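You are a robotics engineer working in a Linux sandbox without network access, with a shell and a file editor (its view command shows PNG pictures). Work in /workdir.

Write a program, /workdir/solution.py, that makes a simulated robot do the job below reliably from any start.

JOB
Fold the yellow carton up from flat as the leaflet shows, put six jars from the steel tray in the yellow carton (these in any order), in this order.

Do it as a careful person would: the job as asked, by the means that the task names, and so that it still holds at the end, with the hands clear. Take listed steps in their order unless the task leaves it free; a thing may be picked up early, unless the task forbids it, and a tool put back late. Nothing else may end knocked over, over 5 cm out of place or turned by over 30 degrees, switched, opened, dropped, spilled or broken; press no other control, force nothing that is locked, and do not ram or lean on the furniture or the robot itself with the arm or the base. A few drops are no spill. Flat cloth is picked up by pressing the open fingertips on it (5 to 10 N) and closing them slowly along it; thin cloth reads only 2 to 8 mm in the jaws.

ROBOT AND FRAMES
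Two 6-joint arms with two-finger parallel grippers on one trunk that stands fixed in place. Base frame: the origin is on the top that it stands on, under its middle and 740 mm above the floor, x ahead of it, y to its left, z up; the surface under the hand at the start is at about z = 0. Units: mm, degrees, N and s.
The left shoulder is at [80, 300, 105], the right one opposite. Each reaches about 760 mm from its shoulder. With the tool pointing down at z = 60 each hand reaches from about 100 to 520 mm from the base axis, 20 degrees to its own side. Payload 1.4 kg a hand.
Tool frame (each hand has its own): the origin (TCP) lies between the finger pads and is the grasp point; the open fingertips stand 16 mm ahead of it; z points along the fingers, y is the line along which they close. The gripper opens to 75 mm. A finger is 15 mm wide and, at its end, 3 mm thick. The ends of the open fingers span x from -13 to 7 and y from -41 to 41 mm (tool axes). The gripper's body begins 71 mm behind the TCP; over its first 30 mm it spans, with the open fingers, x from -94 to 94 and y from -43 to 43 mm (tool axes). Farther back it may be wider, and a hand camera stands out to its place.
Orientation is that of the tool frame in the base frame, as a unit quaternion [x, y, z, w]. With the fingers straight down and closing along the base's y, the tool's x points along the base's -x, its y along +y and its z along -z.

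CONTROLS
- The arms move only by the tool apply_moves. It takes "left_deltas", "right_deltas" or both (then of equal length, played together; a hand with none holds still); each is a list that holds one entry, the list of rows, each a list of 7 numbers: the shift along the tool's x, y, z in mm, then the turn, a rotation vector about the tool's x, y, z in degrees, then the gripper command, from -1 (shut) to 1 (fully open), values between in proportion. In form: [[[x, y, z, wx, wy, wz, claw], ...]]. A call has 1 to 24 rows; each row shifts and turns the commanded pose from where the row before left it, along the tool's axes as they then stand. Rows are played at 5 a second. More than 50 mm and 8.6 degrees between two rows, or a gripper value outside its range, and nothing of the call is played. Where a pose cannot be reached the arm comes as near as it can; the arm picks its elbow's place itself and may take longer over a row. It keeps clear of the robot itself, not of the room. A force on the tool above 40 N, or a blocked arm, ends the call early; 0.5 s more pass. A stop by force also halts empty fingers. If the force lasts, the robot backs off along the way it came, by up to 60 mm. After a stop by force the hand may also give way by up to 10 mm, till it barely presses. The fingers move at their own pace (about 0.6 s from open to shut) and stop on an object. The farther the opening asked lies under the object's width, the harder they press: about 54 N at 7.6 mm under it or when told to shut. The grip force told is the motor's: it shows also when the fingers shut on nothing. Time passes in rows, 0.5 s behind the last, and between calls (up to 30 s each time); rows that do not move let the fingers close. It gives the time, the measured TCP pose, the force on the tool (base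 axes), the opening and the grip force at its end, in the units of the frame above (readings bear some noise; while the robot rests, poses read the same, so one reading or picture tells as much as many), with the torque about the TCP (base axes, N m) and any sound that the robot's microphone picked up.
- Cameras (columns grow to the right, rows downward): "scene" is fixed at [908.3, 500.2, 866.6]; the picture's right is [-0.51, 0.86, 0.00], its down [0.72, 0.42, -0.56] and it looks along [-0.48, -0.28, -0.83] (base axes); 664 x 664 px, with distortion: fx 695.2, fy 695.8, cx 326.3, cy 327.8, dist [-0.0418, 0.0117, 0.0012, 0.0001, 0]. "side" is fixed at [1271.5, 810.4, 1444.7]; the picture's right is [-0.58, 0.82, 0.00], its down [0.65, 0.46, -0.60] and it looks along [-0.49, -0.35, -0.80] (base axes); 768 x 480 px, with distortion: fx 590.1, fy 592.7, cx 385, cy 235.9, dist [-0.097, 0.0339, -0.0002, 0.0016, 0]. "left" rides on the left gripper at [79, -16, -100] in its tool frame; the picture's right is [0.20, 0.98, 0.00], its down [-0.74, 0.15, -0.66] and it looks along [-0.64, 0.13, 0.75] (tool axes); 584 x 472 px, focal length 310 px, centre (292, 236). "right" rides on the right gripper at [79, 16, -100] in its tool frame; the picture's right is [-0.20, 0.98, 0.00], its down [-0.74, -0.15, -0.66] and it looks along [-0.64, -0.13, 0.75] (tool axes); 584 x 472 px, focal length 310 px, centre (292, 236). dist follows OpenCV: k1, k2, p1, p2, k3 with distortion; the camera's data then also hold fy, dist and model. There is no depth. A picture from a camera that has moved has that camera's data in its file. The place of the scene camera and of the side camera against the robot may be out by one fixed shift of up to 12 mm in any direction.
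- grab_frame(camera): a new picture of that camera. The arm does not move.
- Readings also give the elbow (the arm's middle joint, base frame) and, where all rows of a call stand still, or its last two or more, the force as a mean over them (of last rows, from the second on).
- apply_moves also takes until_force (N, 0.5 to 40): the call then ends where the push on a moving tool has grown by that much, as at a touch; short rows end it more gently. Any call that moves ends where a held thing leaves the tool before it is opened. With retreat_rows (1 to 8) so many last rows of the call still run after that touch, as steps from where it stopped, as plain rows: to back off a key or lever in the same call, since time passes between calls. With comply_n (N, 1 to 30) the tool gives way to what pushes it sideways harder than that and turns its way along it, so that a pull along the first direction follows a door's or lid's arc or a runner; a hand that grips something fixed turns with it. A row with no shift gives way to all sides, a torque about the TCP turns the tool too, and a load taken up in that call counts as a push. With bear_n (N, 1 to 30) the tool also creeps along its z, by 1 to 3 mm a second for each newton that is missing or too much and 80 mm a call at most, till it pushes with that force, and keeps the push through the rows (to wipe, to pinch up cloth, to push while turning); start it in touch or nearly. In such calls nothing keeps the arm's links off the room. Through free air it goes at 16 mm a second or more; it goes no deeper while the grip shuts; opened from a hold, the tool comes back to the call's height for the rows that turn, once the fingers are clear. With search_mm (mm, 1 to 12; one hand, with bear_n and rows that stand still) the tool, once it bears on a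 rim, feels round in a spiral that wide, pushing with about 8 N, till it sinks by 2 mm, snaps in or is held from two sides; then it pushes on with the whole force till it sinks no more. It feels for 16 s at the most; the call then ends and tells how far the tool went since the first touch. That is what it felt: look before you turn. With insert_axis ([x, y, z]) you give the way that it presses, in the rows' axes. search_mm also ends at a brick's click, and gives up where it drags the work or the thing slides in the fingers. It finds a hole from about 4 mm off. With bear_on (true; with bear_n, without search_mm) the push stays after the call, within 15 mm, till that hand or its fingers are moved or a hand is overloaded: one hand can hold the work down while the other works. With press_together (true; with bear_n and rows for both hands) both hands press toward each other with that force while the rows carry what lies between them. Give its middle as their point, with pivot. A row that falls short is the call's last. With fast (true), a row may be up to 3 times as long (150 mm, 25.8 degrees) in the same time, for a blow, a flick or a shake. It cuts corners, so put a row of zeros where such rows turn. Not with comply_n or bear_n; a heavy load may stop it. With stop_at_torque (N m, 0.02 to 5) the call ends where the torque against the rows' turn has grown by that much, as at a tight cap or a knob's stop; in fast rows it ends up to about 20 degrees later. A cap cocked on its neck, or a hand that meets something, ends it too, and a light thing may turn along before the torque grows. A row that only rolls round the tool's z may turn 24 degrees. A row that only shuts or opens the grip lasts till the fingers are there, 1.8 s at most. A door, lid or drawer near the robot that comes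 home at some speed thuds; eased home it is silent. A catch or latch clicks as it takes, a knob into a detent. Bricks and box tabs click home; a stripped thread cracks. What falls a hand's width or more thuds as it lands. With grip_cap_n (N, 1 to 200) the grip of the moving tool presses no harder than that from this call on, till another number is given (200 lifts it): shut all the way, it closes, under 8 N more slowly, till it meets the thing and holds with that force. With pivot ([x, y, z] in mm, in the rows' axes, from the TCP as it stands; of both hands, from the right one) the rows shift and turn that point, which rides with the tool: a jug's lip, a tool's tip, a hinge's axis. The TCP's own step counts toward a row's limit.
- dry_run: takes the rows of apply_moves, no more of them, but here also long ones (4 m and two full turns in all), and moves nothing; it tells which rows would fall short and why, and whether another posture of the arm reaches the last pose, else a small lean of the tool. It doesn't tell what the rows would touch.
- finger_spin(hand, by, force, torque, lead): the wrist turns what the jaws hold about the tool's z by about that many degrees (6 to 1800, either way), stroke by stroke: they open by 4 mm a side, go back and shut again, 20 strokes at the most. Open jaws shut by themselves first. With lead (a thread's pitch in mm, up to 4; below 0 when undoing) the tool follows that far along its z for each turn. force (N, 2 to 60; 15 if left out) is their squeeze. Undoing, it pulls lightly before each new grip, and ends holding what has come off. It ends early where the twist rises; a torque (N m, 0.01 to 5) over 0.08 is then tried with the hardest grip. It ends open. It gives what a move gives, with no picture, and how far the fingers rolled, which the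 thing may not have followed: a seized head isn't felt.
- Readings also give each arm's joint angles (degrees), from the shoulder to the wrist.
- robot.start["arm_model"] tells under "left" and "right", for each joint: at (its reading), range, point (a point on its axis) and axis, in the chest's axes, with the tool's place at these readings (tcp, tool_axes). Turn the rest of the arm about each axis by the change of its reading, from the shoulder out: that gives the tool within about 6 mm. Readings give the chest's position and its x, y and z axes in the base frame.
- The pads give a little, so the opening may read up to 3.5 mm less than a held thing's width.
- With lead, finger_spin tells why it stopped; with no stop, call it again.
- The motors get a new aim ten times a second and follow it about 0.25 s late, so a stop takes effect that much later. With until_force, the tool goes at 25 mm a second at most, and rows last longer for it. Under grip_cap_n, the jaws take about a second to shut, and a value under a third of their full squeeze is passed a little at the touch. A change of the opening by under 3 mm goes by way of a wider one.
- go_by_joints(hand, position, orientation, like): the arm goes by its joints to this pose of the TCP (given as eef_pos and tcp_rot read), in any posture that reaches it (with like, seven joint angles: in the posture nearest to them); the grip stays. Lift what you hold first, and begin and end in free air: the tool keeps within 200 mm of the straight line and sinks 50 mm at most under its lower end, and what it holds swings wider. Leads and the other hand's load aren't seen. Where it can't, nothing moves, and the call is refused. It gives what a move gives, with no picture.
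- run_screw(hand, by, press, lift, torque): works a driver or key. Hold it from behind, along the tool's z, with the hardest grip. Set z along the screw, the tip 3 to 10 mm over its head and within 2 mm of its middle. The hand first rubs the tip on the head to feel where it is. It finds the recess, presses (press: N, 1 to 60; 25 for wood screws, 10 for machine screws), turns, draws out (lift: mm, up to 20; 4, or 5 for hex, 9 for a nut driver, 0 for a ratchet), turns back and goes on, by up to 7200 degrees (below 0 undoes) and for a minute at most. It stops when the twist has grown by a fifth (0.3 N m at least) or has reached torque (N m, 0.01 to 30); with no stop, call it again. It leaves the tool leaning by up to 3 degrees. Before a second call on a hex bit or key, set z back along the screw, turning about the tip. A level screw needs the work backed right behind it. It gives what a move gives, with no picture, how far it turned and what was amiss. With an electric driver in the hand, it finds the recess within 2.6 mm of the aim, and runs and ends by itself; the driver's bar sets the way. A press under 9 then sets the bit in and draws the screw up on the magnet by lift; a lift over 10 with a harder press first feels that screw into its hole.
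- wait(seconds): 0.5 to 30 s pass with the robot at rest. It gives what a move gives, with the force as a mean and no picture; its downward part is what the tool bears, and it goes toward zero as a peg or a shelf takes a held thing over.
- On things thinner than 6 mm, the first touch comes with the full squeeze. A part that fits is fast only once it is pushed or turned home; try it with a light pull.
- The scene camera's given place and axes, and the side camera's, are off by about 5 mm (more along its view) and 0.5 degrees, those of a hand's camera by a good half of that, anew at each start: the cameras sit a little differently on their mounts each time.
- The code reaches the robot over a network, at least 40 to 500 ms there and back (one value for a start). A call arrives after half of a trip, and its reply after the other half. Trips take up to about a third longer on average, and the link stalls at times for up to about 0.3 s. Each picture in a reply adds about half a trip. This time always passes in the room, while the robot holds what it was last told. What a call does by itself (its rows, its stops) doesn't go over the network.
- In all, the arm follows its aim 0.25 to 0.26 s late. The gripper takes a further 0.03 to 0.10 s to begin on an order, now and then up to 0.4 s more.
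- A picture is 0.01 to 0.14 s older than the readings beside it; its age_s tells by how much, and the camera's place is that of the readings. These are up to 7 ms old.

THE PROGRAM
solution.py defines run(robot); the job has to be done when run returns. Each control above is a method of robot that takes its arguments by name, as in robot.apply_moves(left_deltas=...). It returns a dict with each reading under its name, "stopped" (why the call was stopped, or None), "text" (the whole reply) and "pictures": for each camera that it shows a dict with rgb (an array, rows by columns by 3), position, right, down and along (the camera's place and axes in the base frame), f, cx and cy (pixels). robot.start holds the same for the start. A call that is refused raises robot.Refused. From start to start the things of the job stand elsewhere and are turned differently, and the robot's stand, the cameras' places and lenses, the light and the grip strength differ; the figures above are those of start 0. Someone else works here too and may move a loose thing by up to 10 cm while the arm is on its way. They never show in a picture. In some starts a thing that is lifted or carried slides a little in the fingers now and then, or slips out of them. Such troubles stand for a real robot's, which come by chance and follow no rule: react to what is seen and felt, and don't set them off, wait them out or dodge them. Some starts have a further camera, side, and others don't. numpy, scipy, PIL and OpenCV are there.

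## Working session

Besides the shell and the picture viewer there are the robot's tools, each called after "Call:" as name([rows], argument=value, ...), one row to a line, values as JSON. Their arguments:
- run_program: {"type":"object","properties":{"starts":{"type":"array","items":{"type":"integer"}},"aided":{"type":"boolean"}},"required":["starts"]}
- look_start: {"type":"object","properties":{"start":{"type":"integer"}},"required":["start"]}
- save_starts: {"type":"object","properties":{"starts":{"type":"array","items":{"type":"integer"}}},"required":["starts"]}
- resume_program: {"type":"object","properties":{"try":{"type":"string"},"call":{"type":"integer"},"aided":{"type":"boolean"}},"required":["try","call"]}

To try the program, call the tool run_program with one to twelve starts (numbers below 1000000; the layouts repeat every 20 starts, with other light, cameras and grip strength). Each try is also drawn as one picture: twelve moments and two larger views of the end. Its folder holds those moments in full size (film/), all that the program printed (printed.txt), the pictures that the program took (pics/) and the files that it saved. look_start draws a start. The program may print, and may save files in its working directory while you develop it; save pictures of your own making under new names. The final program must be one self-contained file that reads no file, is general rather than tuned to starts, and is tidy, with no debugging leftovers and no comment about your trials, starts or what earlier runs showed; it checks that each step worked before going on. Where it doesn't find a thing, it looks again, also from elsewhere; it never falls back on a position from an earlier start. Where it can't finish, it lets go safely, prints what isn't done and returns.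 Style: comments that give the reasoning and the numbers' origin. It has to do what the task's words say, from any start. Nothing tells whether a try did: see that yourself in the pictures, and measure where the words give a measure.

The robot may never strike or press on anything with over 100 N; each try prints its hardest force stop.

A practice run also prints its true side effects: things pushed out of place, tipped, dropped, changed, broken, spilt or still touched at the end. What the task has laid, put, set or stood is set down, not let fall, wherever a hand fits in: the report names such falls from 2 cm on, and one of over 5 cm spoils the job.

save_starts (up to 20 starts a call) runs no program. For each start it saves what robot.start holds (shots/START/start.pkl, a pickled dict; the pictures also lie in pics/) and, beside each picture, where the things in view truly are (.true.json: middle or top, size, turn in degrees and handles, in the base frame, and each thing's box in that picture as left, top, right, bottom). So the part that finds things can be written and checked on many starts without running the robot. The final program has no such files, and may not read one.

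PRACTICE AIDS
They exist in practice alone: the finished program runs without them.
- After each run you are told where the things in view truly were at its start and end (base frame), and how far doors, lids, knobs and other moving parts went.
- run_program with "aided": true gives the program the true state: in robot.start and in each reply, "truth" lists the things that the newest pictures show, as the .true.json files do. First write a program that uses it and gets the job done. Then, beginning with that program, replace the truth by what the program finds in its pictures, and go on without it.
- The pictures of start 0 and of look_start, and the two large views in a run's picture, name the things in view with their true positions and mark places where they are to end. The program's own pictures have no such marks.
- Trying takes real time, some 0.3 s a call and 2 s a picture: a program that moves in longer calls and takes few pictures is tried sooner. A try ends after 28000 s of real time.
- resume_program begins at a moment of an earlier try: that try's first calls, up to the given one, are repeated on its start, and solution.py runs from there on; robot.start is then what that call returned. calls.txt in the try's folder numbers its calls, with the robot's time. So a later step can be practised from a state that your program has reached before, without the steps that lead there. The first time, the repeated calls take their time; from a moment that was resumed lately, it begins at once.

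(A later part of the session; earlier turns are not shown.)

View /workdir/v/m0.png

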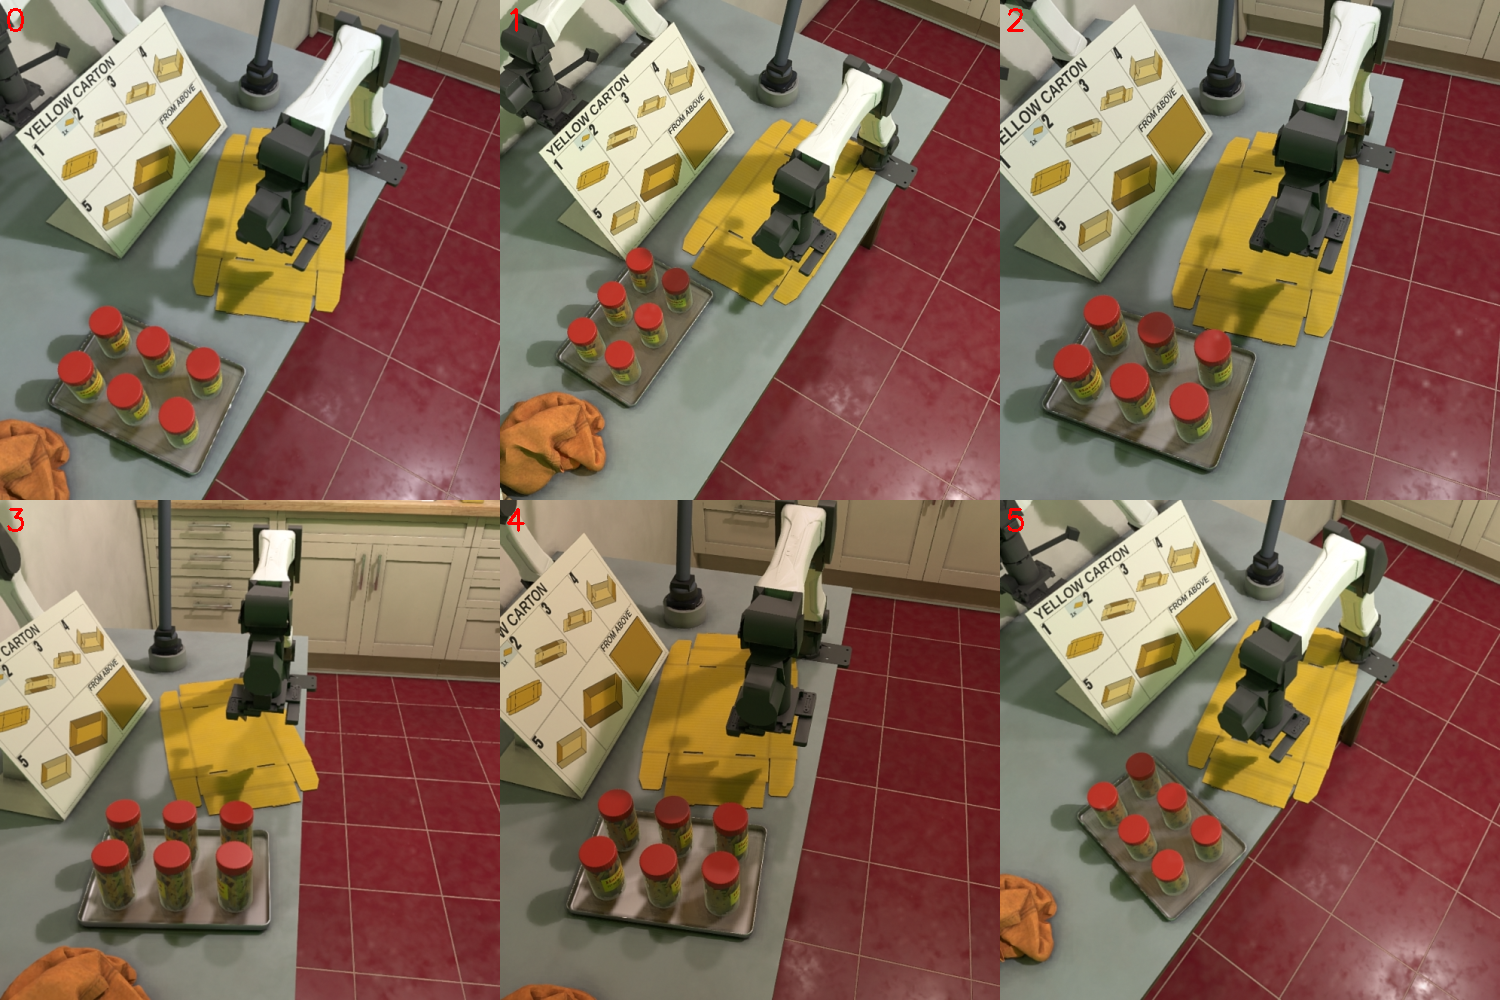

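View /workdir/v/m1.png

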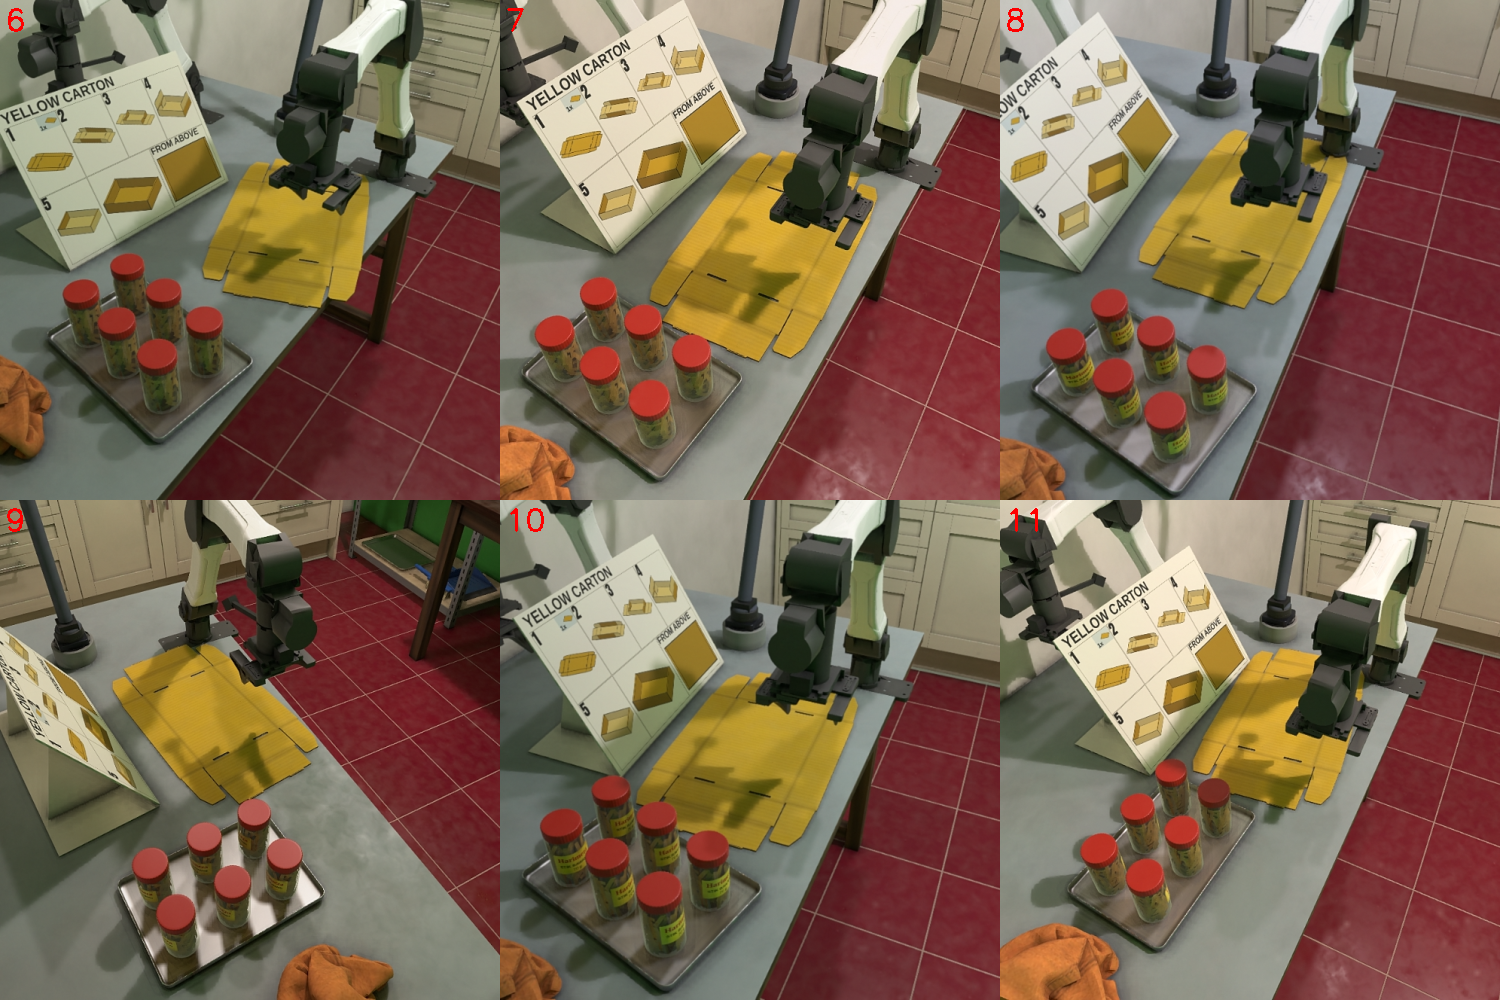

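View /workdir/v/m2.png

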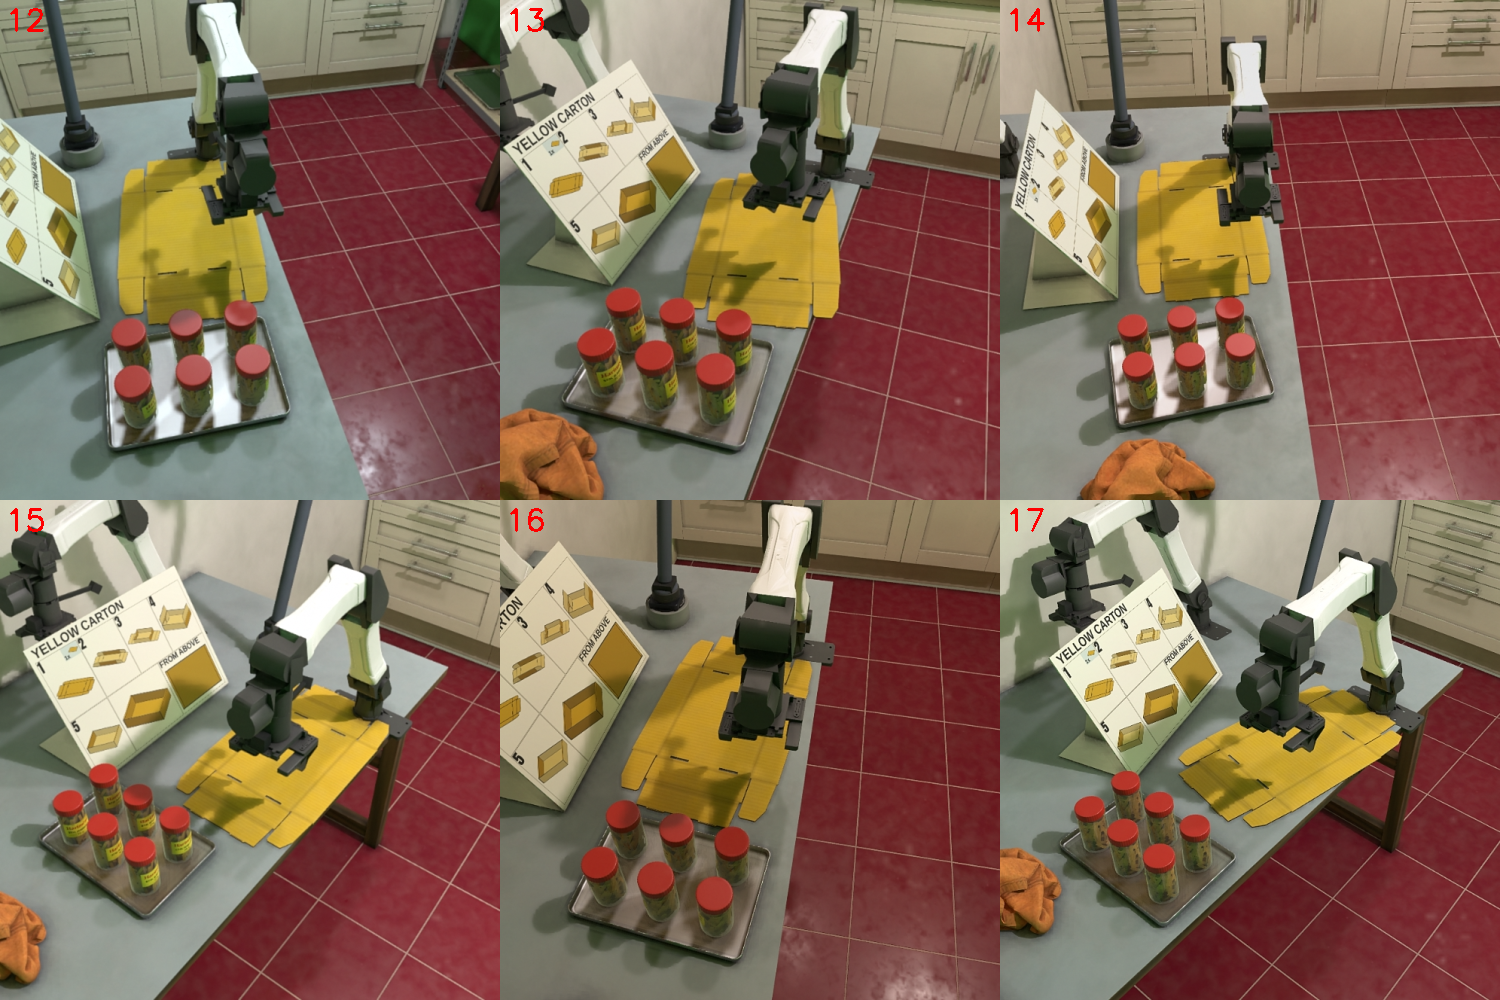

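View /workdir/v/m3.png

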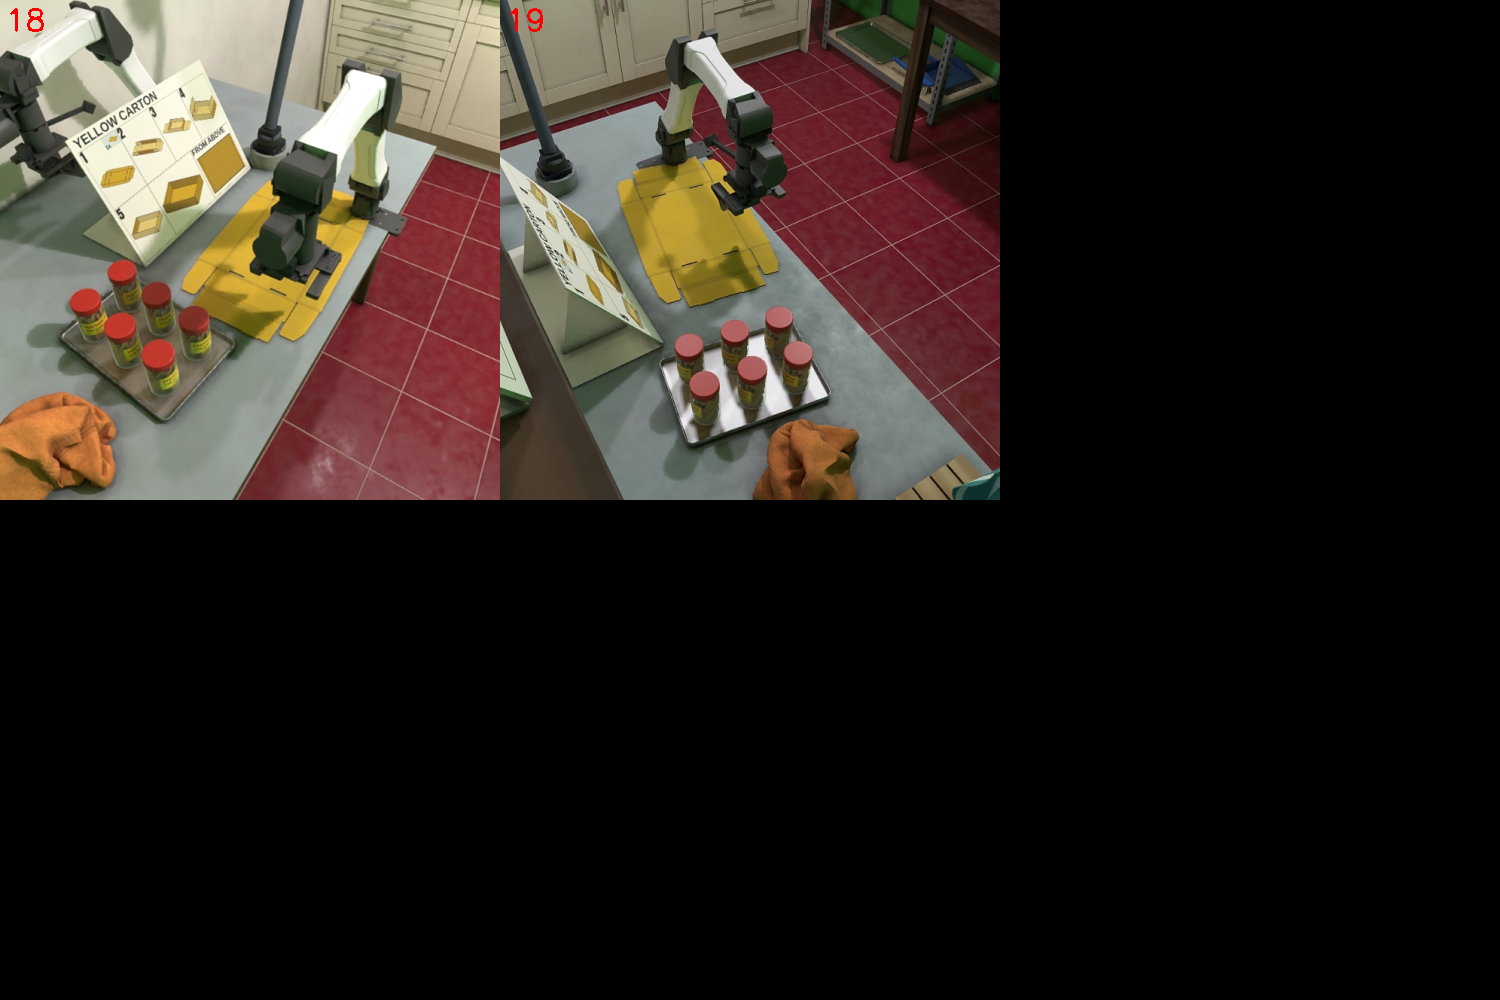

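```bash
cd /workdir; python3 -c "
import json, numpy as np, glob
for s in range(20):
    T={}
    jars=[]
    for f in glob.glob(f'shots/{s}/pics/*.true.json'):
        for t in json.load(open(f))['things']:
            if t['name']=='jar':
                if t['centre'] not in [j['centre'] for j in jars]: jars.append(t)
            else: T[t['name']]=t
    c=T['yellow carton']; l=T['leaflet']
    print(s,c['centre'],c['size'],c['yaw'],'| leaf',l['centre'],l['size'],l['yaw'],'| jars',len(jars),jars[0]['size'],np.mean([j['centre'] for j in jars],0).round(), 'maxr', max(np.hypot(j['centre'][0]-60,j['centre'][1]-300) for j in jars).round())
    if s in (3,9,12,19):
        yaw=np.radians(c['yaw']); R=np.array([[np.cos(yaw),np.sin(yaw),0],[-np.sin(yaw),np.cos(yaw),0],[0,0,1]])
        for n,t in sorted(T.items()):
            if 'pivot' in t:
                print('    ',n,(R@(np.array(t['centre'])-c['centre'])).round(),'piv',(R@(np.array(t['pivot'])-c['centre'])).round(),'ax',(R@t['axis']).round(1),[ (R@(np.array(h)-c['centre'])).round() for h in t.get('handles',[])],t['shut_open'],t['now'])
print(set(T))
"
python3 -c "
import pickle, numpy as np, cv2
d=pickle.load(open('/workdir/shots/7/start.pkl','rb'))
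im=d['pictures']['scene']['rgb'][:,:,::-1]
src=np.float32([[22,135],[252,6],[345,180],[152,335]])
dst=np.float32([[0,0],[1400,0],[1400,1000],[0,1000]])
cv2.imwrite('/workdir/v/leaf.png',cv2.warpPerspective(im,cv2.getPerspectiveTransform(src,dst),(1400,1000),flags=cv2.INTER_CUBIC))
"
```

```text
0 [294.0, 211.0, 2.0] [261.0, 183.0, 3.0] -158.0 | leaf [344.0, -99.0, 133.0] [420.0, 193.0, 265.0] -178.0 | jars 6 [52.0, 52.0, 100.0] [730. 204.  54.] maxr 745.0
1 [283.0, 186.0, 2.0] [261.0, 183.0, 3.0] -179.0 | leaf [380.0, -115.0, 133.0] [420.0, 193.0, 265.0] 180.0 | jars 6 [52.0, 52.0, 100.0] [695.  93.  54.] maxr 765.0
2 [304.0, 216.0, 2.0] [261.0, 183.0, 3.0] -174.0 | leaf [311.0, -99.0, 133.0] [420.0, 193.0, 265.0] 173.0 | jars 6 [52.0, 52.0, 100.0] [667. 135.  54.] maxr 698.0
3 [315.0, 213.0, 2.0] [261.0, 183.0, 3.0] -161.0 | leaf [394.0, -113.0, 133.0] [420.0, 193.0, 265.0] 173.0 | jars 6 [52.0, 52.0, 100.0] [715. 188.  54.] maxr 732.0
     yellow carton back wall [  1. 118.   0.] piv [ 1. 91.  0.] ax [ 1. -0.  0.] [] [90.0, 0.0] 0.0
     yellow carton front wall [  -1. -118.    0.] piv [ -1. -92.   0.] ax [-1.  0.  0.] [] [90.0, 0.0] 0.0
     yellow carton left back ear [-168.  117.    0.] piv [-127.  120.    0.] ax [0. 1. 0.] [array([-206.,  114.,    0.])] [90.0, 0.0] 0.0
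     yellow carton left front ear [-170. -116.    0.] piv [-129. -119.    0.] ax [0. 1. 0.] [array([-208., -111.,    0.])] [90.0, 0.0] 0.0
     yellow carton left inner wall [-216.    2.    0.] piv [-191.    1.    0.] ax [0. 1. 0.] [array([-235.,    2.,    0.])] [90.0, 0.0] 0.0
     yellow carton left outer wall [-157.    0.    0.] piv [-131.    1.    0.] ax [0. 1. 0.] [] [90.0, 0.0] 0.0
     yellow carton left wall top [-188.    1.    0.] piv [-184.    1.    0.] ax [0. 1. 0.] [] [90.0, 0.0] 0.0
4 [285.0, 172.0, 2.0] [261.0, 183.0, 3.0] -171.0 | leaf [351.0, -98.0, 133.0] [420.0, 193.0, 265.0] 177.0 | jars 6 [52.0, 52.0, 100.0] [659. 183.  54.] maxr 680.0
5 [280.0, 232.0, 2.0] [261.0, 183.0, 3.0] -164.0 | leaf [343.0, -88.0, 133.0] [420.0, 193.0, 265.0] 178.0 | jars 6 [52.0, 52.0, 100.0] [667. 219.  54.] maxr 664.0
6 [347.0, 211.0, 2.0] [261.0, 183.0, 3.0] -159.0 | leaf [499.0, -109.0, 133.0] [420.0, 193.0, 265.0] 173.0 | jars 6 [52.0, 52.0, 100.0] [780. 206.  54.] maxr 775.0
7 [376.0, 190.0, 2.0] [261.0, 183.0, 3.0] -176.0 | leaf [333.0, -115.0, 133.0] [420.0, 193.0, 265.0] 176.0 | jars 6 [52.0, 52.0, 100.0] [731. 142.  54.] maxr 749.0
8 [293.0, 197.0, 2.0] [261.0, 183.0, 3.0] 179.0 | leaf [362.0, -116.0, 133.0] [420.0, 193.0, 265.0] -178.0 | jars 6 [52.0, 52.0, 100.0] [733. 199.  54.] maxr 734.0
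9 [331.0, 206.0, 2.0] [261.0, 183.0, 3.0] -172.0 | leaf [323.0, -94.0, 133.0] [420.0, 193.0, 265.0] -173.0 | jars 6 [52.0, 52.0, 100.0] [723.  52.  54.] maxr 786.0
     yellow carton back wall [ -1. 118.   0.] piv [-0. 92.  0.] ax [1. 0. 0.] [] [90.0, 0.0] 0.0
     yellow carton front wall [  -0. -118.    0.] piv [ -1. -92.   0.] ax [-1. -0.  0.] [] [90.0, 0.0] 0.0
     yellow carton left back ear [-169.  117.    0.] piv [-128.  119.    0.] ax [-0.  1.  0.] [array([-207.,  113.,    0.])] [90.0, 0.0] 0.0
     yellow carton left front ear [-169. -117.    0.] piv [-128. -118.    0.] ax [-0.  1.  0.] [array([-207., -113.,    0.])] [90.0, 0.0] 0.0
     yellow carton left inner wall [-217.    0.    0.] piv [-191.   -0.    0.] ax [-0.  1.  0.] [array([-235.,   -0.,    0.])] [90.0, 0.0] 0.0
     yellow carton left outer wall [-158.   -0.    0.] piv [-131.    0.    0.] ax [-0.  1.  0.] [] [90.0, 0.0] 0.0
     yellow carton left wall top [-188.    0.    0.] piv [-184.   -0.    0.] ax [-0.  1.  0.] [] [90.0, 0.0] 0.0
10 [358.0, 188.0, 2.0] [261.0, 183.0, 3.0] -177.0 | leaf [329.0, -86.0, 133.0] [420.0, 193.0, 265.0] -178.0 | jars 6 [52.0, 52.0, 100.0] [718. 168.  54.] maxr 723.0
11 [290.0, 155.0, 2.0] [261.0, 183.0, 3.0] -172.0 | leaf [360.0, -102.0, 133.0] [420.0, 193.0, 265.0] 180.0 | jars 6 [52.0, 52.0, 100.0] [699. 120.  54.] maxr 759.0
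12 [310.0, 212.0, 2.0] [261.0, 183.0, 3.0] 174.0 | leaf [315.0, -97.0, 133.0] [420.0, 193.0, 265.0] -174.0 | jars 6 [52.0, 52.0, 100.0] [669. 164.  54.] maxr 688.0
     yellow carton back wall [ -0. 118.   0.] piv [-1. 91.  0.] ax [1. 0. 0.] [] [90.0, 0.0] 0.0
     yellow carton front wall [   1. -119.    0.] piv [  1. -92.   0.] ax [-1. -0.  0.] [] [90.0, 0.0] 0.0
     yellow carton left back ear [-169.  115.    0.] piv [-128.  117.    0.] ax [-0.  1.  0.] [array([-207.,  111.,    0.])] [90.0, 0.0] 0.0
     yellow carton left front ear [-168. -118.    0.] piv [-126. -120.    0.] ax [-0.  1.  0.] [array([-205., -114.,    0.])] [90.0, 0.0] 0.0
     yellow carton left inner wall [-216.   -2.    0.] piv [-190.   -2.    0.] ax [-0.  1.  0.] [array([-234.,   -2.,    0.])] [90.0, 0.0] 0.0
     yellow carton left outer wall [-157.   -1.    0.] piv [-131.   -2.    0.] ax [-0.  1.  0.] [] [90.0, 0.0] 0.0
     yellow carton left wall top [-187.   -2.    0.] piv [-184.   -2.    0.] ax [-0.  1.  0.] [] [90.0, 0.0] 0.0
13 [359.0, 233.0, 2.0] [261.0, 183.0, 3.0] -166.0 | leaf [389.0, -91.0, 133.0] [420.0, 193.0, 265.0] -179.0 | jars 6 [52.0, 52.0, 100.0] [737. 205.  54.] maxr 750.0
14 [296.0, 192.0, 2.0] [261.0, 183.0, 3.0] -177.0 | leaf [330.0, -89.0, 133.0] [420.0, 193.0, 265.0] -176.0 | jars 6 [52.0, 52.0, 100.0] [716. 170.  54.] maxr 743.0
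15 [288.0, 236.0, 2.0] [261.0, 183.0, 3.0] -180.0 | leaf [380.0, -115.0, 133.0] [420.0, 193.0, 265.0] 180.0 | jars 6 [52.0, 52.0, 100.0] [667. 135.  54.] maxr 698.0
16 [299.0, 199.0, 2.0] [261.0, 183.0, 3.0] 174.0 | leaf [353.0, -113.0, 133.0] [420.0, 193.0, 265.0] 176.0 | jars 6 [52.0, 52.0, 100.0] [664. 190.  54.] maxr 670.0
17 [314.0, 231.0, 2.0] [261.0, 183.0, 3.0] 169.0 | leaf [437.0, -106.0, 133.0] [420.0, 193.0, 265.0] -164.0 | jars 6 [52.0, 52.0, 100.0] [724. 210.  54.] maxr 731.0
18 [269.0, 191.0, 2.0] [261.0, 183.0, 3.0] -178.0 | leaf [270.0, -118.0, 133.0] [420.0, 193.0, 265.0] 179.0 | jars 6 [52.0, 52.0, 100.0] [623.  93.  54.] maxr 669.0
19 [309.0, 224.0, 2.0] [261.0, 183.0, 3.0] 170.0 | leaf [382.0, -86.0, 133.0] [420.0, 193.0, 265.0] -180.0 | jars 6 [52.0, 52.0, 100.0] [743. 103.  54.] maxr 767.0
     yellow carton back wall [  0. 119.   0.] piv [ 0. 91.  0.] ax [1. 0. 0.] [] [90.0, 0.0] 0.0
     yellow carton front wall [   0. -118.    0.] piv [  1. -91.   0.] ax [-1. -0.  0.] [] [90.0, 0.0] 0.0
     yellow carton left back ear [-169.  116.    0.] piv [-128.  119.    0.] ax [-0.  1.  0.] [array([-207.,  112.,    0.])] [90.0, 0.0] 0.0
     yellow carton left front ear [-168. -117.    0.] piv [-126. -119.    0.] ax [-0.  1.  0.] [array([-206., -114.,    0.])] [90.0, 0.0] 0.0
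     yellow carton left inner wall [-216.   -1.    0.] piv [-190.    0.    0.] ax [-0.  1.  0.] [array([-234.,   -1.,    0.])] [90.0, 0.0] 0.0
     yellow carton left outer wall [-157.   -0.    0.] piv [-130.   -1.    0.] ax [-0.  1.  0.] [] [90.0, 0.0] 0.0
     yellow carton left wall top [-187.   -0.    0.] piv [-184.   -1.    0.] ax [-0.  1.  0.] [] [90.0, 0.0] 0.0
{'leaflet', 'yellow carton inside', 'yellow carton left front ear', 'yellow carton left back ear', 'yellow carton left wall top', 'yellow carton back wall', 'yellow carton left inner wall', 'yellow carton front wall', 'yellow carton left outer wall', 'yellow carton'}
```

View /workdir/v/leaf.png

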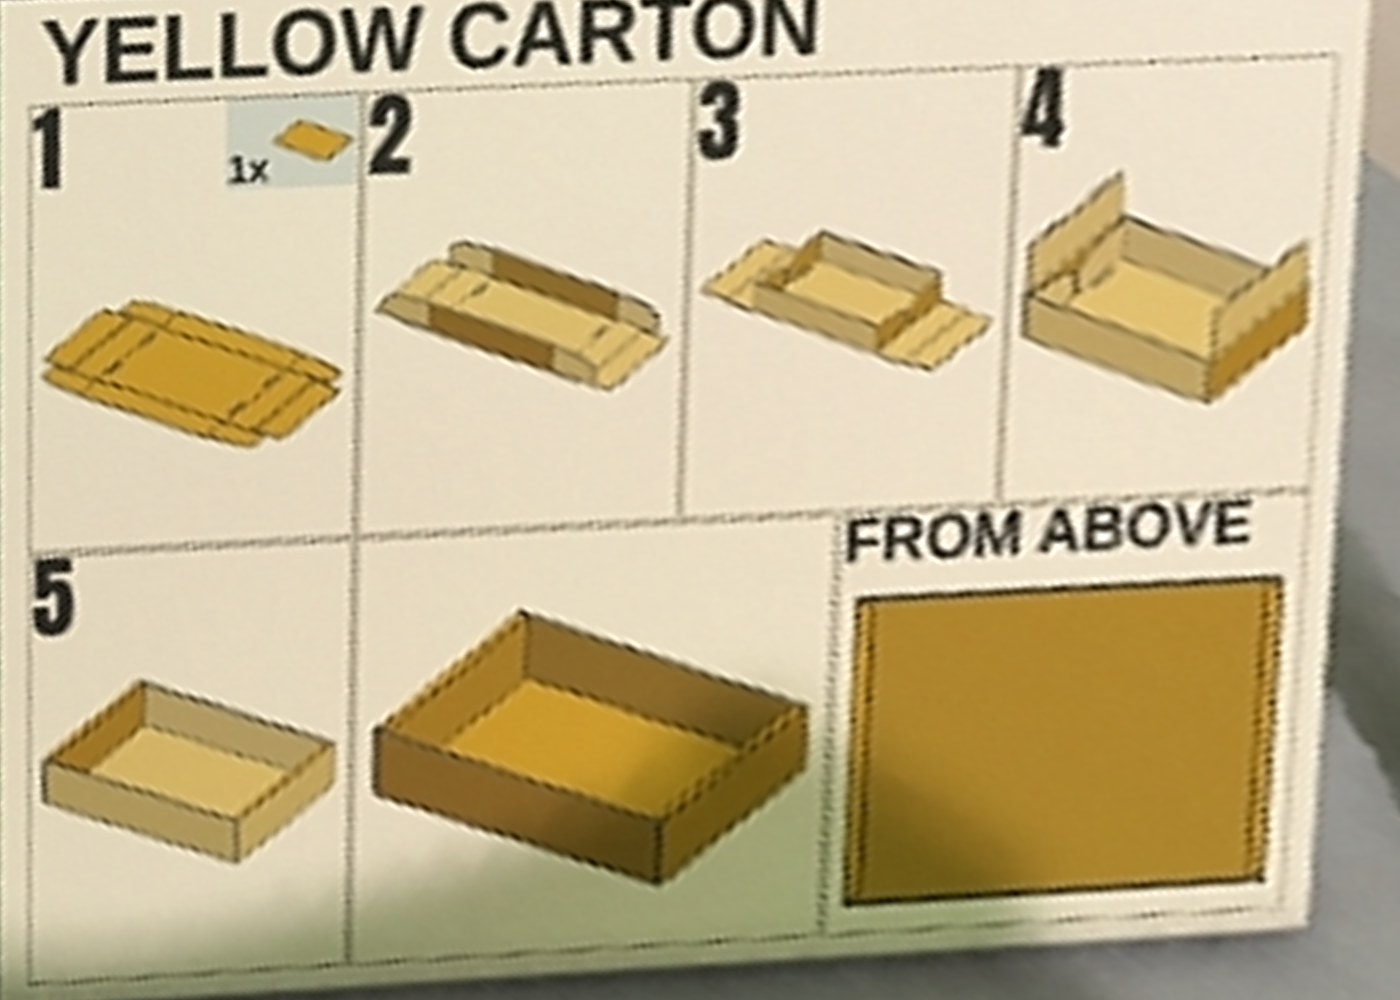

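```bash
cd /workdir; mkdir -p dev; cat > dev/lib0.py <<'EOF'
import numpy as np, cv2, json, time, pickle, os
from scipy.spatial.transform import Rotation as Rot
np.set_printoptions(precision=1, suppress=True, linewidth=200)
def unit(v):
    v=np.asarray(v,float); return v/np.linalg.norm(v)
def rv(axis,deg): return Rot.from_rotvec(unit(axis)*np.radians(deg)).as_matrix()
DOWN=np.diag([-1.,1,-1])
Z=np.array([0,0,1.])
class Arm:
    def __init__(s,robot,side='left'):
        s.r=robot; s.side=side; s.last=robot.start; s.read(robot.start)
        s.cp=s.p.copy(); s.cR=s.R.copy(); s.g=s.gap/37.5-1; s.g=min(1,max(-1,s.g))
    def read(s,o):
        s.last=o
        s.p=np.array(o[s.side+'_eef_pos'],float); s.R=Rot.from_quat(o[s.side+'_tcp_rot']).as_matrix()
        s.f=np.array(o[s.side+'_contact_force']); s.gap=o[s.side+'_finger_gap']; s.q=np.array(o[s.side+'_joint angles'])
    def rows(s,p,R,g,step=30,astep=6):
        d=p-s.cp; w=Rot.from_matrix(s.cR.T@R).as_rotvec()
        n=int(max(1,np.ceil(np.linalg.norm(d)/step),np.ceil(np.degrees(np.linalg.norm(w))/astep)))
        out=[]
        for i in range(n):
            out.append([*(s.cR.T@d/n),*np.degrees(w/n),g])
            s.cR=s.cR@Rot.from_rotvec(w/n).as_matrix()
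        s.cp=np.array(p,float)
        return out
    def go(s,p=None,R=None,g=None,step=30,astep=6,**kw):
        p=s.cp if p is None else np.array(p,float); R=s.cR if R is None else R; g=s.g if g is None else g
        s.g=g
        rows=s.rows(p,R,g,step,astep)
        for i in range(0,len(rows),24):
            o=s.r.apply_moves(**{s.side+'_deltas':[[[float(x) for x in r] for r in rows[i:i+24]]]},**kw)
            s.read(o)
            if o['stopped']: break
        return o
    def rep(s,tag=''):
        print(tag,'t',s.last['clock'],'p',s.p,'err',s.p-s.cp,'rerr',np.degrees(Rot.from_matrix(s.R@s.cR.T).as_rotvec()),'f',s.f,'gap',s.gap,'q',s.q,s.last['stopped'] or '')
EOF
cat dev/lib0.py > solution.py; cat >> solution.py <<'EOF'
def run(robot):
    print(os.getcwd(), os.listdir('.'))
    a=Arm(robot)
    print([k for k in robot.start], [m for m in dir(robot) if not m.startswith('_')])
    t=time.time()
    o=a.go([330,230,300]); a.rep(); print(time.time()-t); print(o['text']); print(o.keys(), o['pictures'].keys())
    for th in o.get('truth',[]): print(th)
    o=a.go(); a.rep()
    o=a.go(); a.rep()
    t=time.time()
    o=robot.grab_frame(camera='left'); print(time.time()-t); print(o['text']); print(o.keys())
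    for th in o.get('truth',[]): print(th)
    R=rv([0,1,0],-40)@DOWN
    a.go([400,230,260],R); a.rep()
    robot.grab_frame(camera='left')
    a.go([330,200,160],R); a.rep()
    robot.grab_frame(camera='left')
    a.go([500,260,160],R); a.rep()
    robot.grab_frame(camera='left')
    robot.grab_frame(camera='scene')
    o=robot.dry_run(left_deltas=[[[0,0,300,0,0,0,1],[0,0,0,0,0,170,1]]]); print(o)
    o=robot.wait(seconds=1); print(o['text'])
EOF
```

```text
(no output)
```

Call:
run_program(starts=[0], aided=true)

```text
start 0: the program ran to its end; ended at 10 s after 13 calls; force stops 0; side effects: carton left inner is still touched; picture: runs/002_start0/film.png
truly, at the start (base frame, mm): yellow carton middle [294.0, 211.0, 2.0], turned -158.0 degrees; jar middle [773.0, 209.0, 54.0], turned -154.0 degrees; jar middle [687.0, 199.0, 54.0], turned -170.0 degrees; jar middle [763.0, 296.0, 54.0], turned -162.0 degrees; jar middle [677.0, 286.0, 54.0], turned -179.0 degrees; jar middle [697.0, 112.0, 54.0], turned -165.0 degrees; jar middle [783.0, 122.0, 54.0], turned 173.0 degrees; yellow carton left outer wall middle [440.0, 270.0, 2.0], turned to 0.0 degrees (shut 90.0, open 0.0); yellow carton left wall top middle [467.0, 281.0, 2.0], turned to 0.0 degrees (shut 90.0, open 0.0); yellow carton left front ear middle [407.0, 382.0, 2.0], turned to 0.0 degrees (shut 90.0, open 0.0); yellow carton left inner wall middle [495.0, 292.0, 2.0], turned to 0.0 degrees (shut 90.0, open 0.0); yellow carton front wall middle [249.0, 320.0, 2.0], turned to 0.0 degrees (shut 90.0, open 0.0); yellow carton left back ear middle [495.0, 166.0, 2.0], turned to 0.0 degrees (shut 90.0, open 0.0); leaflet middle [344.0, -99.0, 133.0], turned -178.0 degrees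; yellow carton back wall middle [338.0, 101.0, 2.0], turned to 0.0 degrees (shut 90.0, open 0.0); yellow carton right outer wall middle [148.0, 151.0, 2.0], turned to 0.0 degrees (shut 90.0, open 0.0)
truly, at the end (base frame, mm): yellow carton middle [344.0, 217.0, 2.0], turned -157.0 degrees; jar middle [773.0, 209.0, 54.0], turned -154.0 degrees; jar middle [687.0, 199.0, 54.0], turned -170.0 degrees; jar middle [763.0, 296.0, 54.0], turned -162.0 degrees; jar middle [677.0, 286.0, 54.0], turned -179.0 degrees; jar middle [697.0, 112.0, 54.0], turned -165.0 degrees; jar middle [783.0, 122.0, 54.0], turned 173.0 degrees; yellow carton left inner wall middle [544.0, 301.0, 2.0], turned to 0.1 degrees (shut 90.0, open 0.0); yellow carton left wall top middle [516.0, 289.0, 2.0], turned to -0.1 degrees (shut 90.0, open 0.0); yellow carton left outer wall middle [489.0, 278.0, 2.0], turned to 0.0 degrees (shut 90.0, open 0.0); yellow carton left front ear middle [455.0, 390.0, 2.0], turned to 0.0 degrees (shut 90.0, open 0.0); yellow carton left back ear middle [544.0, 175.0, 2.0], turned to 0.0 degrees (shut 90.0, open 0.0); steel tray middle [730.0, 204.0, 7.0], turned -173.0 degrees; leaflet middle [344.0, -99.0, 133.0], turned -178.0 degrees; yellow carton front wall middle [298.0, 326.0, 2.0], turned to 0.0 degrees (shut 90.0, open 0.0); yellow carton back wall middle [389.0, 108.0, 2.0], turned to 0.0 degrees (shut 90.0, open 0.0)
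truly, parts that move: yellow carton left outer wall turns from 90 (shut) to 0 (open) degrees: 0 at the start, 0 to 0 on the way, 0 at the end; yellow carton left wall top turns from 90 (shut) to 0 (open) degrees: 0 at the start, -0.1 to 0 on the way, -0.1 at the end; yellow carton left front ear turns from 90 (shut) to 0 (open) degrees: 0 at the start, 0 to 0 on the way, 0 at the end; yellow carton left inner wall turns from 90 (shut) to 0 (open) degrees: 0 at the start, 0 to 0.1 on the way, 0.1 at the end; yellow carton front wall turns from 90 (shut) to 0 (open) degrees: 0 at the start, 0 to 0 on the way, 0 at the end; yellow carton left back ear turns from 90 (shut) to 0 (open) degrees: 0 at the start, 0 to 0 on the way, 0 at the end; yellow carton back wall turns from 90 (shut) to 0 (open) degrees: 0 at the start, 0 to 0 on the way, 0 at the end; yellow carton right outer wall turns from 90 (shut) to 0 (open) degrees: 0 at the start, 0 to 0 on the way, 0 at the end
: 0, 'foot_top_z': [4.0, 104.0]}, {'name': 'yellow carton left inner wall', 'centre': [544.0, 301.0, 2.0], 'handles': [[560.0, 308.0, 2.0]], 'moves': 'turns', 'axis': [0.38, -0.92, 0.0], 'pivot': [519.0, 291.0, 2.0], 'now': 0.1, 'shut_open': [90.0, 0.0]}, {'name': 'yellow carton left wall top', 'centre': [516.0, 289.0, 2.0], 'moves': 'turns', 'axis': [0.38, -0.92, 0.0], 'pivot': [513.0, 288.0, 2.0], 'now': -0.1, 'shut_open': [90.0, 0.0]}, {'name': 'yellow carton left outer wall', 'centre': [489.0, 278.0, 2.0], 'moves': 'turns', 'axis': [0.38, -0.92, 0.0], 'pivot': [464.0, 268.0, 2.0], 'now': -0.0, 'shut_open': [90.0, 0.0]}, {'name': 'yellow carton left front ear', 'centre': [455.0, 390.0, 2.0], 'handles': [[491.0, 401.0, 2.0]], 'moves': 'turns', 'axis': [0.38, -0.92, 0.0], 'pivot': [415.0, 376.0, 2.0], 'now':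 0.0, 'shut_open': [90.0, 0.0]}, {'name': 'yellow carton left back ear', 'centre': [544.0, 175.0, 2.0], 'handles': [[578.0, 193.0, 2.0]], 'moves': 'turns', 'axis': [0.38, -0.92, 0.0], 'pivot': [507.0, 157.0, 2.0], 'now': 0.0, 'shut_open': [90.0, 0.0]}, {'name': 'steel tray', 'centre': [730.0, 204.0, 7.0], 'size': [190.0, 280.0, 14.0], 'yaw': -173.0, 'tilt': 0, 'foot_top_z': [0.0, 14.0]}, {'name': 'leaflet', 'centre': [344.0, -99.0, 133.0], 'size': [420.0, 193.0, 265.0], 'yaw': -178.0, 'tilt': 0, 'foot_top_z': [0.0, 265.0]}, {'name': 'yellow carton front wall', 'centre': [298.0, 326.0, 2.0], 'moves': 'turns', 'axis': [0.92, 0.38, 0.0], 'pivot': [308.0, 302.0, 2.0], 'now': 0.0, 'shut_open': [90.0, 0.0]}, {'name': 'yellow carton back wall', 'centre': [389.0, 108.0, 2.0], 'moves': 'turns', 'axis': [-0.92, -0.38, 0.0], 'pivot': [379.0, 133.0, 2.0], 'now': 0.0, 'shut_open': [90.0, 0.0]}], 'pictures': {}}
clock: 10.4
left_eef_pos: [551.4, 311.2, 19.1]
left_tcp_rot: [-0.001, 0.937, -0.001, 0.348]
left_contact_force: [-1.2, -0.6, 0.6]
left_mean force: [-2.39, -0.52, 0.49]
left_torque: [0.0, -0.01, 0.01]
left_finger_gap: 74.9
left_grasp_force: 0.1
left_joint angles: [-1.6, 27.2, 0.0, 102.4, 9.6, 89.0, -1.0]
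left_elbow: [202.5, 307.9, 338.0]
right_eef_pos: [398.0, -296.3, 119.3]
right_tcp_rot: [0.0, 1.0, 0.003, -0.017]
right_contact_force: [0.7, -0.6, 0.7]
right_mean force: [-0.1, 0.18, -0.01]
right_torque: [-0.01, 0.0, 0.01]
right_finger_gap: 75.3
right_grasp_force: 0.1
right_joint angles: [0.4, 26.6, 0.0, 73.3, 82.1, 89.7, 0.4]
right_elbow: [196.9, -300.4, 341.1]
chest position: [-0.1, 0.1, 105.0]
chest axes: [[1.0, 0.0, 0.0], [0.0, 1.0, 0.0], [0.0, 0.0, 1.0]]
```

```bash
cd /workdir; ls -R runs | head -50; cat runs/002_start0/calls.txt | cut -c1-250; cut -c1-330 runs/002_start0/printed.txt | grep -v "^{'name\|^right_\|^chest" | head -70
```

```text
runs:
002_start0

runs/002_start0:
calls.txt
film
film.png
pics
printed.txt
solution.py

runs/002_start0/film:
00_0s.png
01_0s.png
02_6s.png
03_6s.png
04_6s.png
05_6s.png
06_9s.png
07_9s.png
08_9s.png
09_9s.png
10_10s.png
11_10s.png

runs/002_start0/pics:
000_left.json
000_left.png
000_right.json
000_right.png
000_scene.json
000_scene.png
000_side.json
000_side.png
004_left.json
004_left.png
006_left.json
006_left.png
009_left.json
009_left.png
011_left.json
011_left.png
012_scene.json
012_scene.png
1 1.0 s apply_moves
2 1.8 s apply_moves
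3 2.6 s apply_moves
4 2.7 s grab_frame
5 4.7 s apply_moves
6 4.8 s grab_frame
7 6.4 s apply_moves
8 6.5 s grab_frame
9 8.5 s apply_moves
10 8.6 s grab_frame
11 8.7 s grab_frame
12 8.8 s dry_run
13 10.4 s wait
/workdir/runs/002_start0 ['.link', 'solution.py', 'printed.txt', 'pics']
['stopped', 'text', 'clock', 'left_eef_pos', 'left_tcp_rot', 'left_contact_force', 'left_torque', 'left_finger_gap', 'left_grasp_force', 'left_joint angles', 'left_elbow', 'right_eef_pos', 'right_tcp_rot', 'right_contact_force', 'right_torque', 'right_finger_gap', 'right_grasp_force', 'right_joint angles', 'right_elbow', 'chest 
 t 1.0 p [383.7 280.1 151.1] err [  53.7   50.1 -148.9] rerr [ 0.   0.2 -0. ] f [-0.2  0.3 -1.1] gap 74.9 q [ 2.9 23.6  0.  70.3 87.6 89.7  3. ] 
2.664762496948242
clock: 1.0
left_eef_pos: [383.7, 280.1, 151.1]
left_tcp_rot: [0.0, 1.0, -0.003, -0.013]
left_contact_force: [-0.2, 0.3, -1.1]
left_torque: [0.0, -0.08, -0.01]
left_finger_gap: 74.9
left_grasp_force: 0.1
left_joint angles: [2.9, 23.6, 0.0, 70.3, 87.6, 89.7, 3.0]
left_elbow: [185.5, 292.7, 348.9]
left hand out of reach, approached as far as the arm can: row 2 (row 2: joint 4 at its end (1 is at the shoulder); short by 6.0 mm and 0.0 degrees)
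left joints allow a turn about the tool's z of: [120.0, -120.0]
dict_keys(['stopped', 'text', 'clock', 'left_eef_pos', 'left_tcp_rot', 'left_contact_force', 'left_torque', 'left_finger_gap', 'left_grasp_force', 'left_joint angles', 'left_elbow', 'left hand out of reach, approached as far as the arm can', 'right_eef_pos', 'right_tcp_rot', 'right_contact_force', 'right_torque', 'right_finger_g
 t 1.8 p [383.9 279.8 151.2] err [  53.9   49.8 -148.8] rerr [-0.   0.1 -0. ] f [-1.2  1.  -1.2] gap 74.9 q [ 3.  23.6  0.  70.2 87.6 89.7  3. ] 
 t 2.6 p [384.  279.8 151.2] err [  54.    49.8 -148.8] rerr [-0.   0.1 -0. ] f [-0.8  0.5 -0.9] gap 74.9 q [ 3.  23.6  0.  70.2 87.6 89.7  3. ] 
1.5727016925811768
taken
dict_keys(['stopped', 'text', 'taken', 'truth', 'pictures'])
 t 4.7 p [451.7 280.2 113.5] err [  51.7   50.2 -146.5] rerr [-0.3  0.2  0. ] f [2.8 0.6 1.1] gap 74.9 q [  3.4   0.8   0.  112.7  26.7  92.    2.8] 
 t 6.4 p [387.7 250.5  18.2] err [  57.7   50.5 -141.8] rerr [-0.3 -1.1  0. ] f [2.4 0.1 2.4] gap 74.8 q [ 11.   -4.7   0.  142.1   2.   97.1   8.5] 
 t 8.5 p [551.2 311.1  18.8] err [  51.2   51.1 -141.2] rerr [-0.1 -0.7  0.1] f [-5.  -0.8  0.8] gap 74.9 q [ -1.6  27.2   0.  102.4   9.6  88.9  -1. ] 
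{'stopped': None, 'text': 'left hand would fall short: row 1, 2 (row 1: the arm is stretched; short by 47.0 mm and 0.0 degrees; no clear posture reaches the last pose from here)', 'left hand would fall short': 'row 1, 2 (row 1: the arm is stretched; short by 47.0 mm and 0.0 degrees; no clear posture reaches the last pose from he
clock: 10.4
left_eef_pos: [551.4, 311.2, 19.1]
left_tcp_rot: [-0.001, 0.937, -0.001, 0.348]
left_contact_force: [-1.2, -0.6, 0.6]
left_mean force: [-2.39, -0.52, 0.49]
left_torque: [0.0, -0.01, 0.01]
left_finger_gap: 74.9
left_grasp_force: 0.1
left_joint angles: [-1.6, 27.2, 0.0, 102.4, 9.6, 89.0, -1.0]
left_elbow: [202.5, 307.9, 338.0]
```

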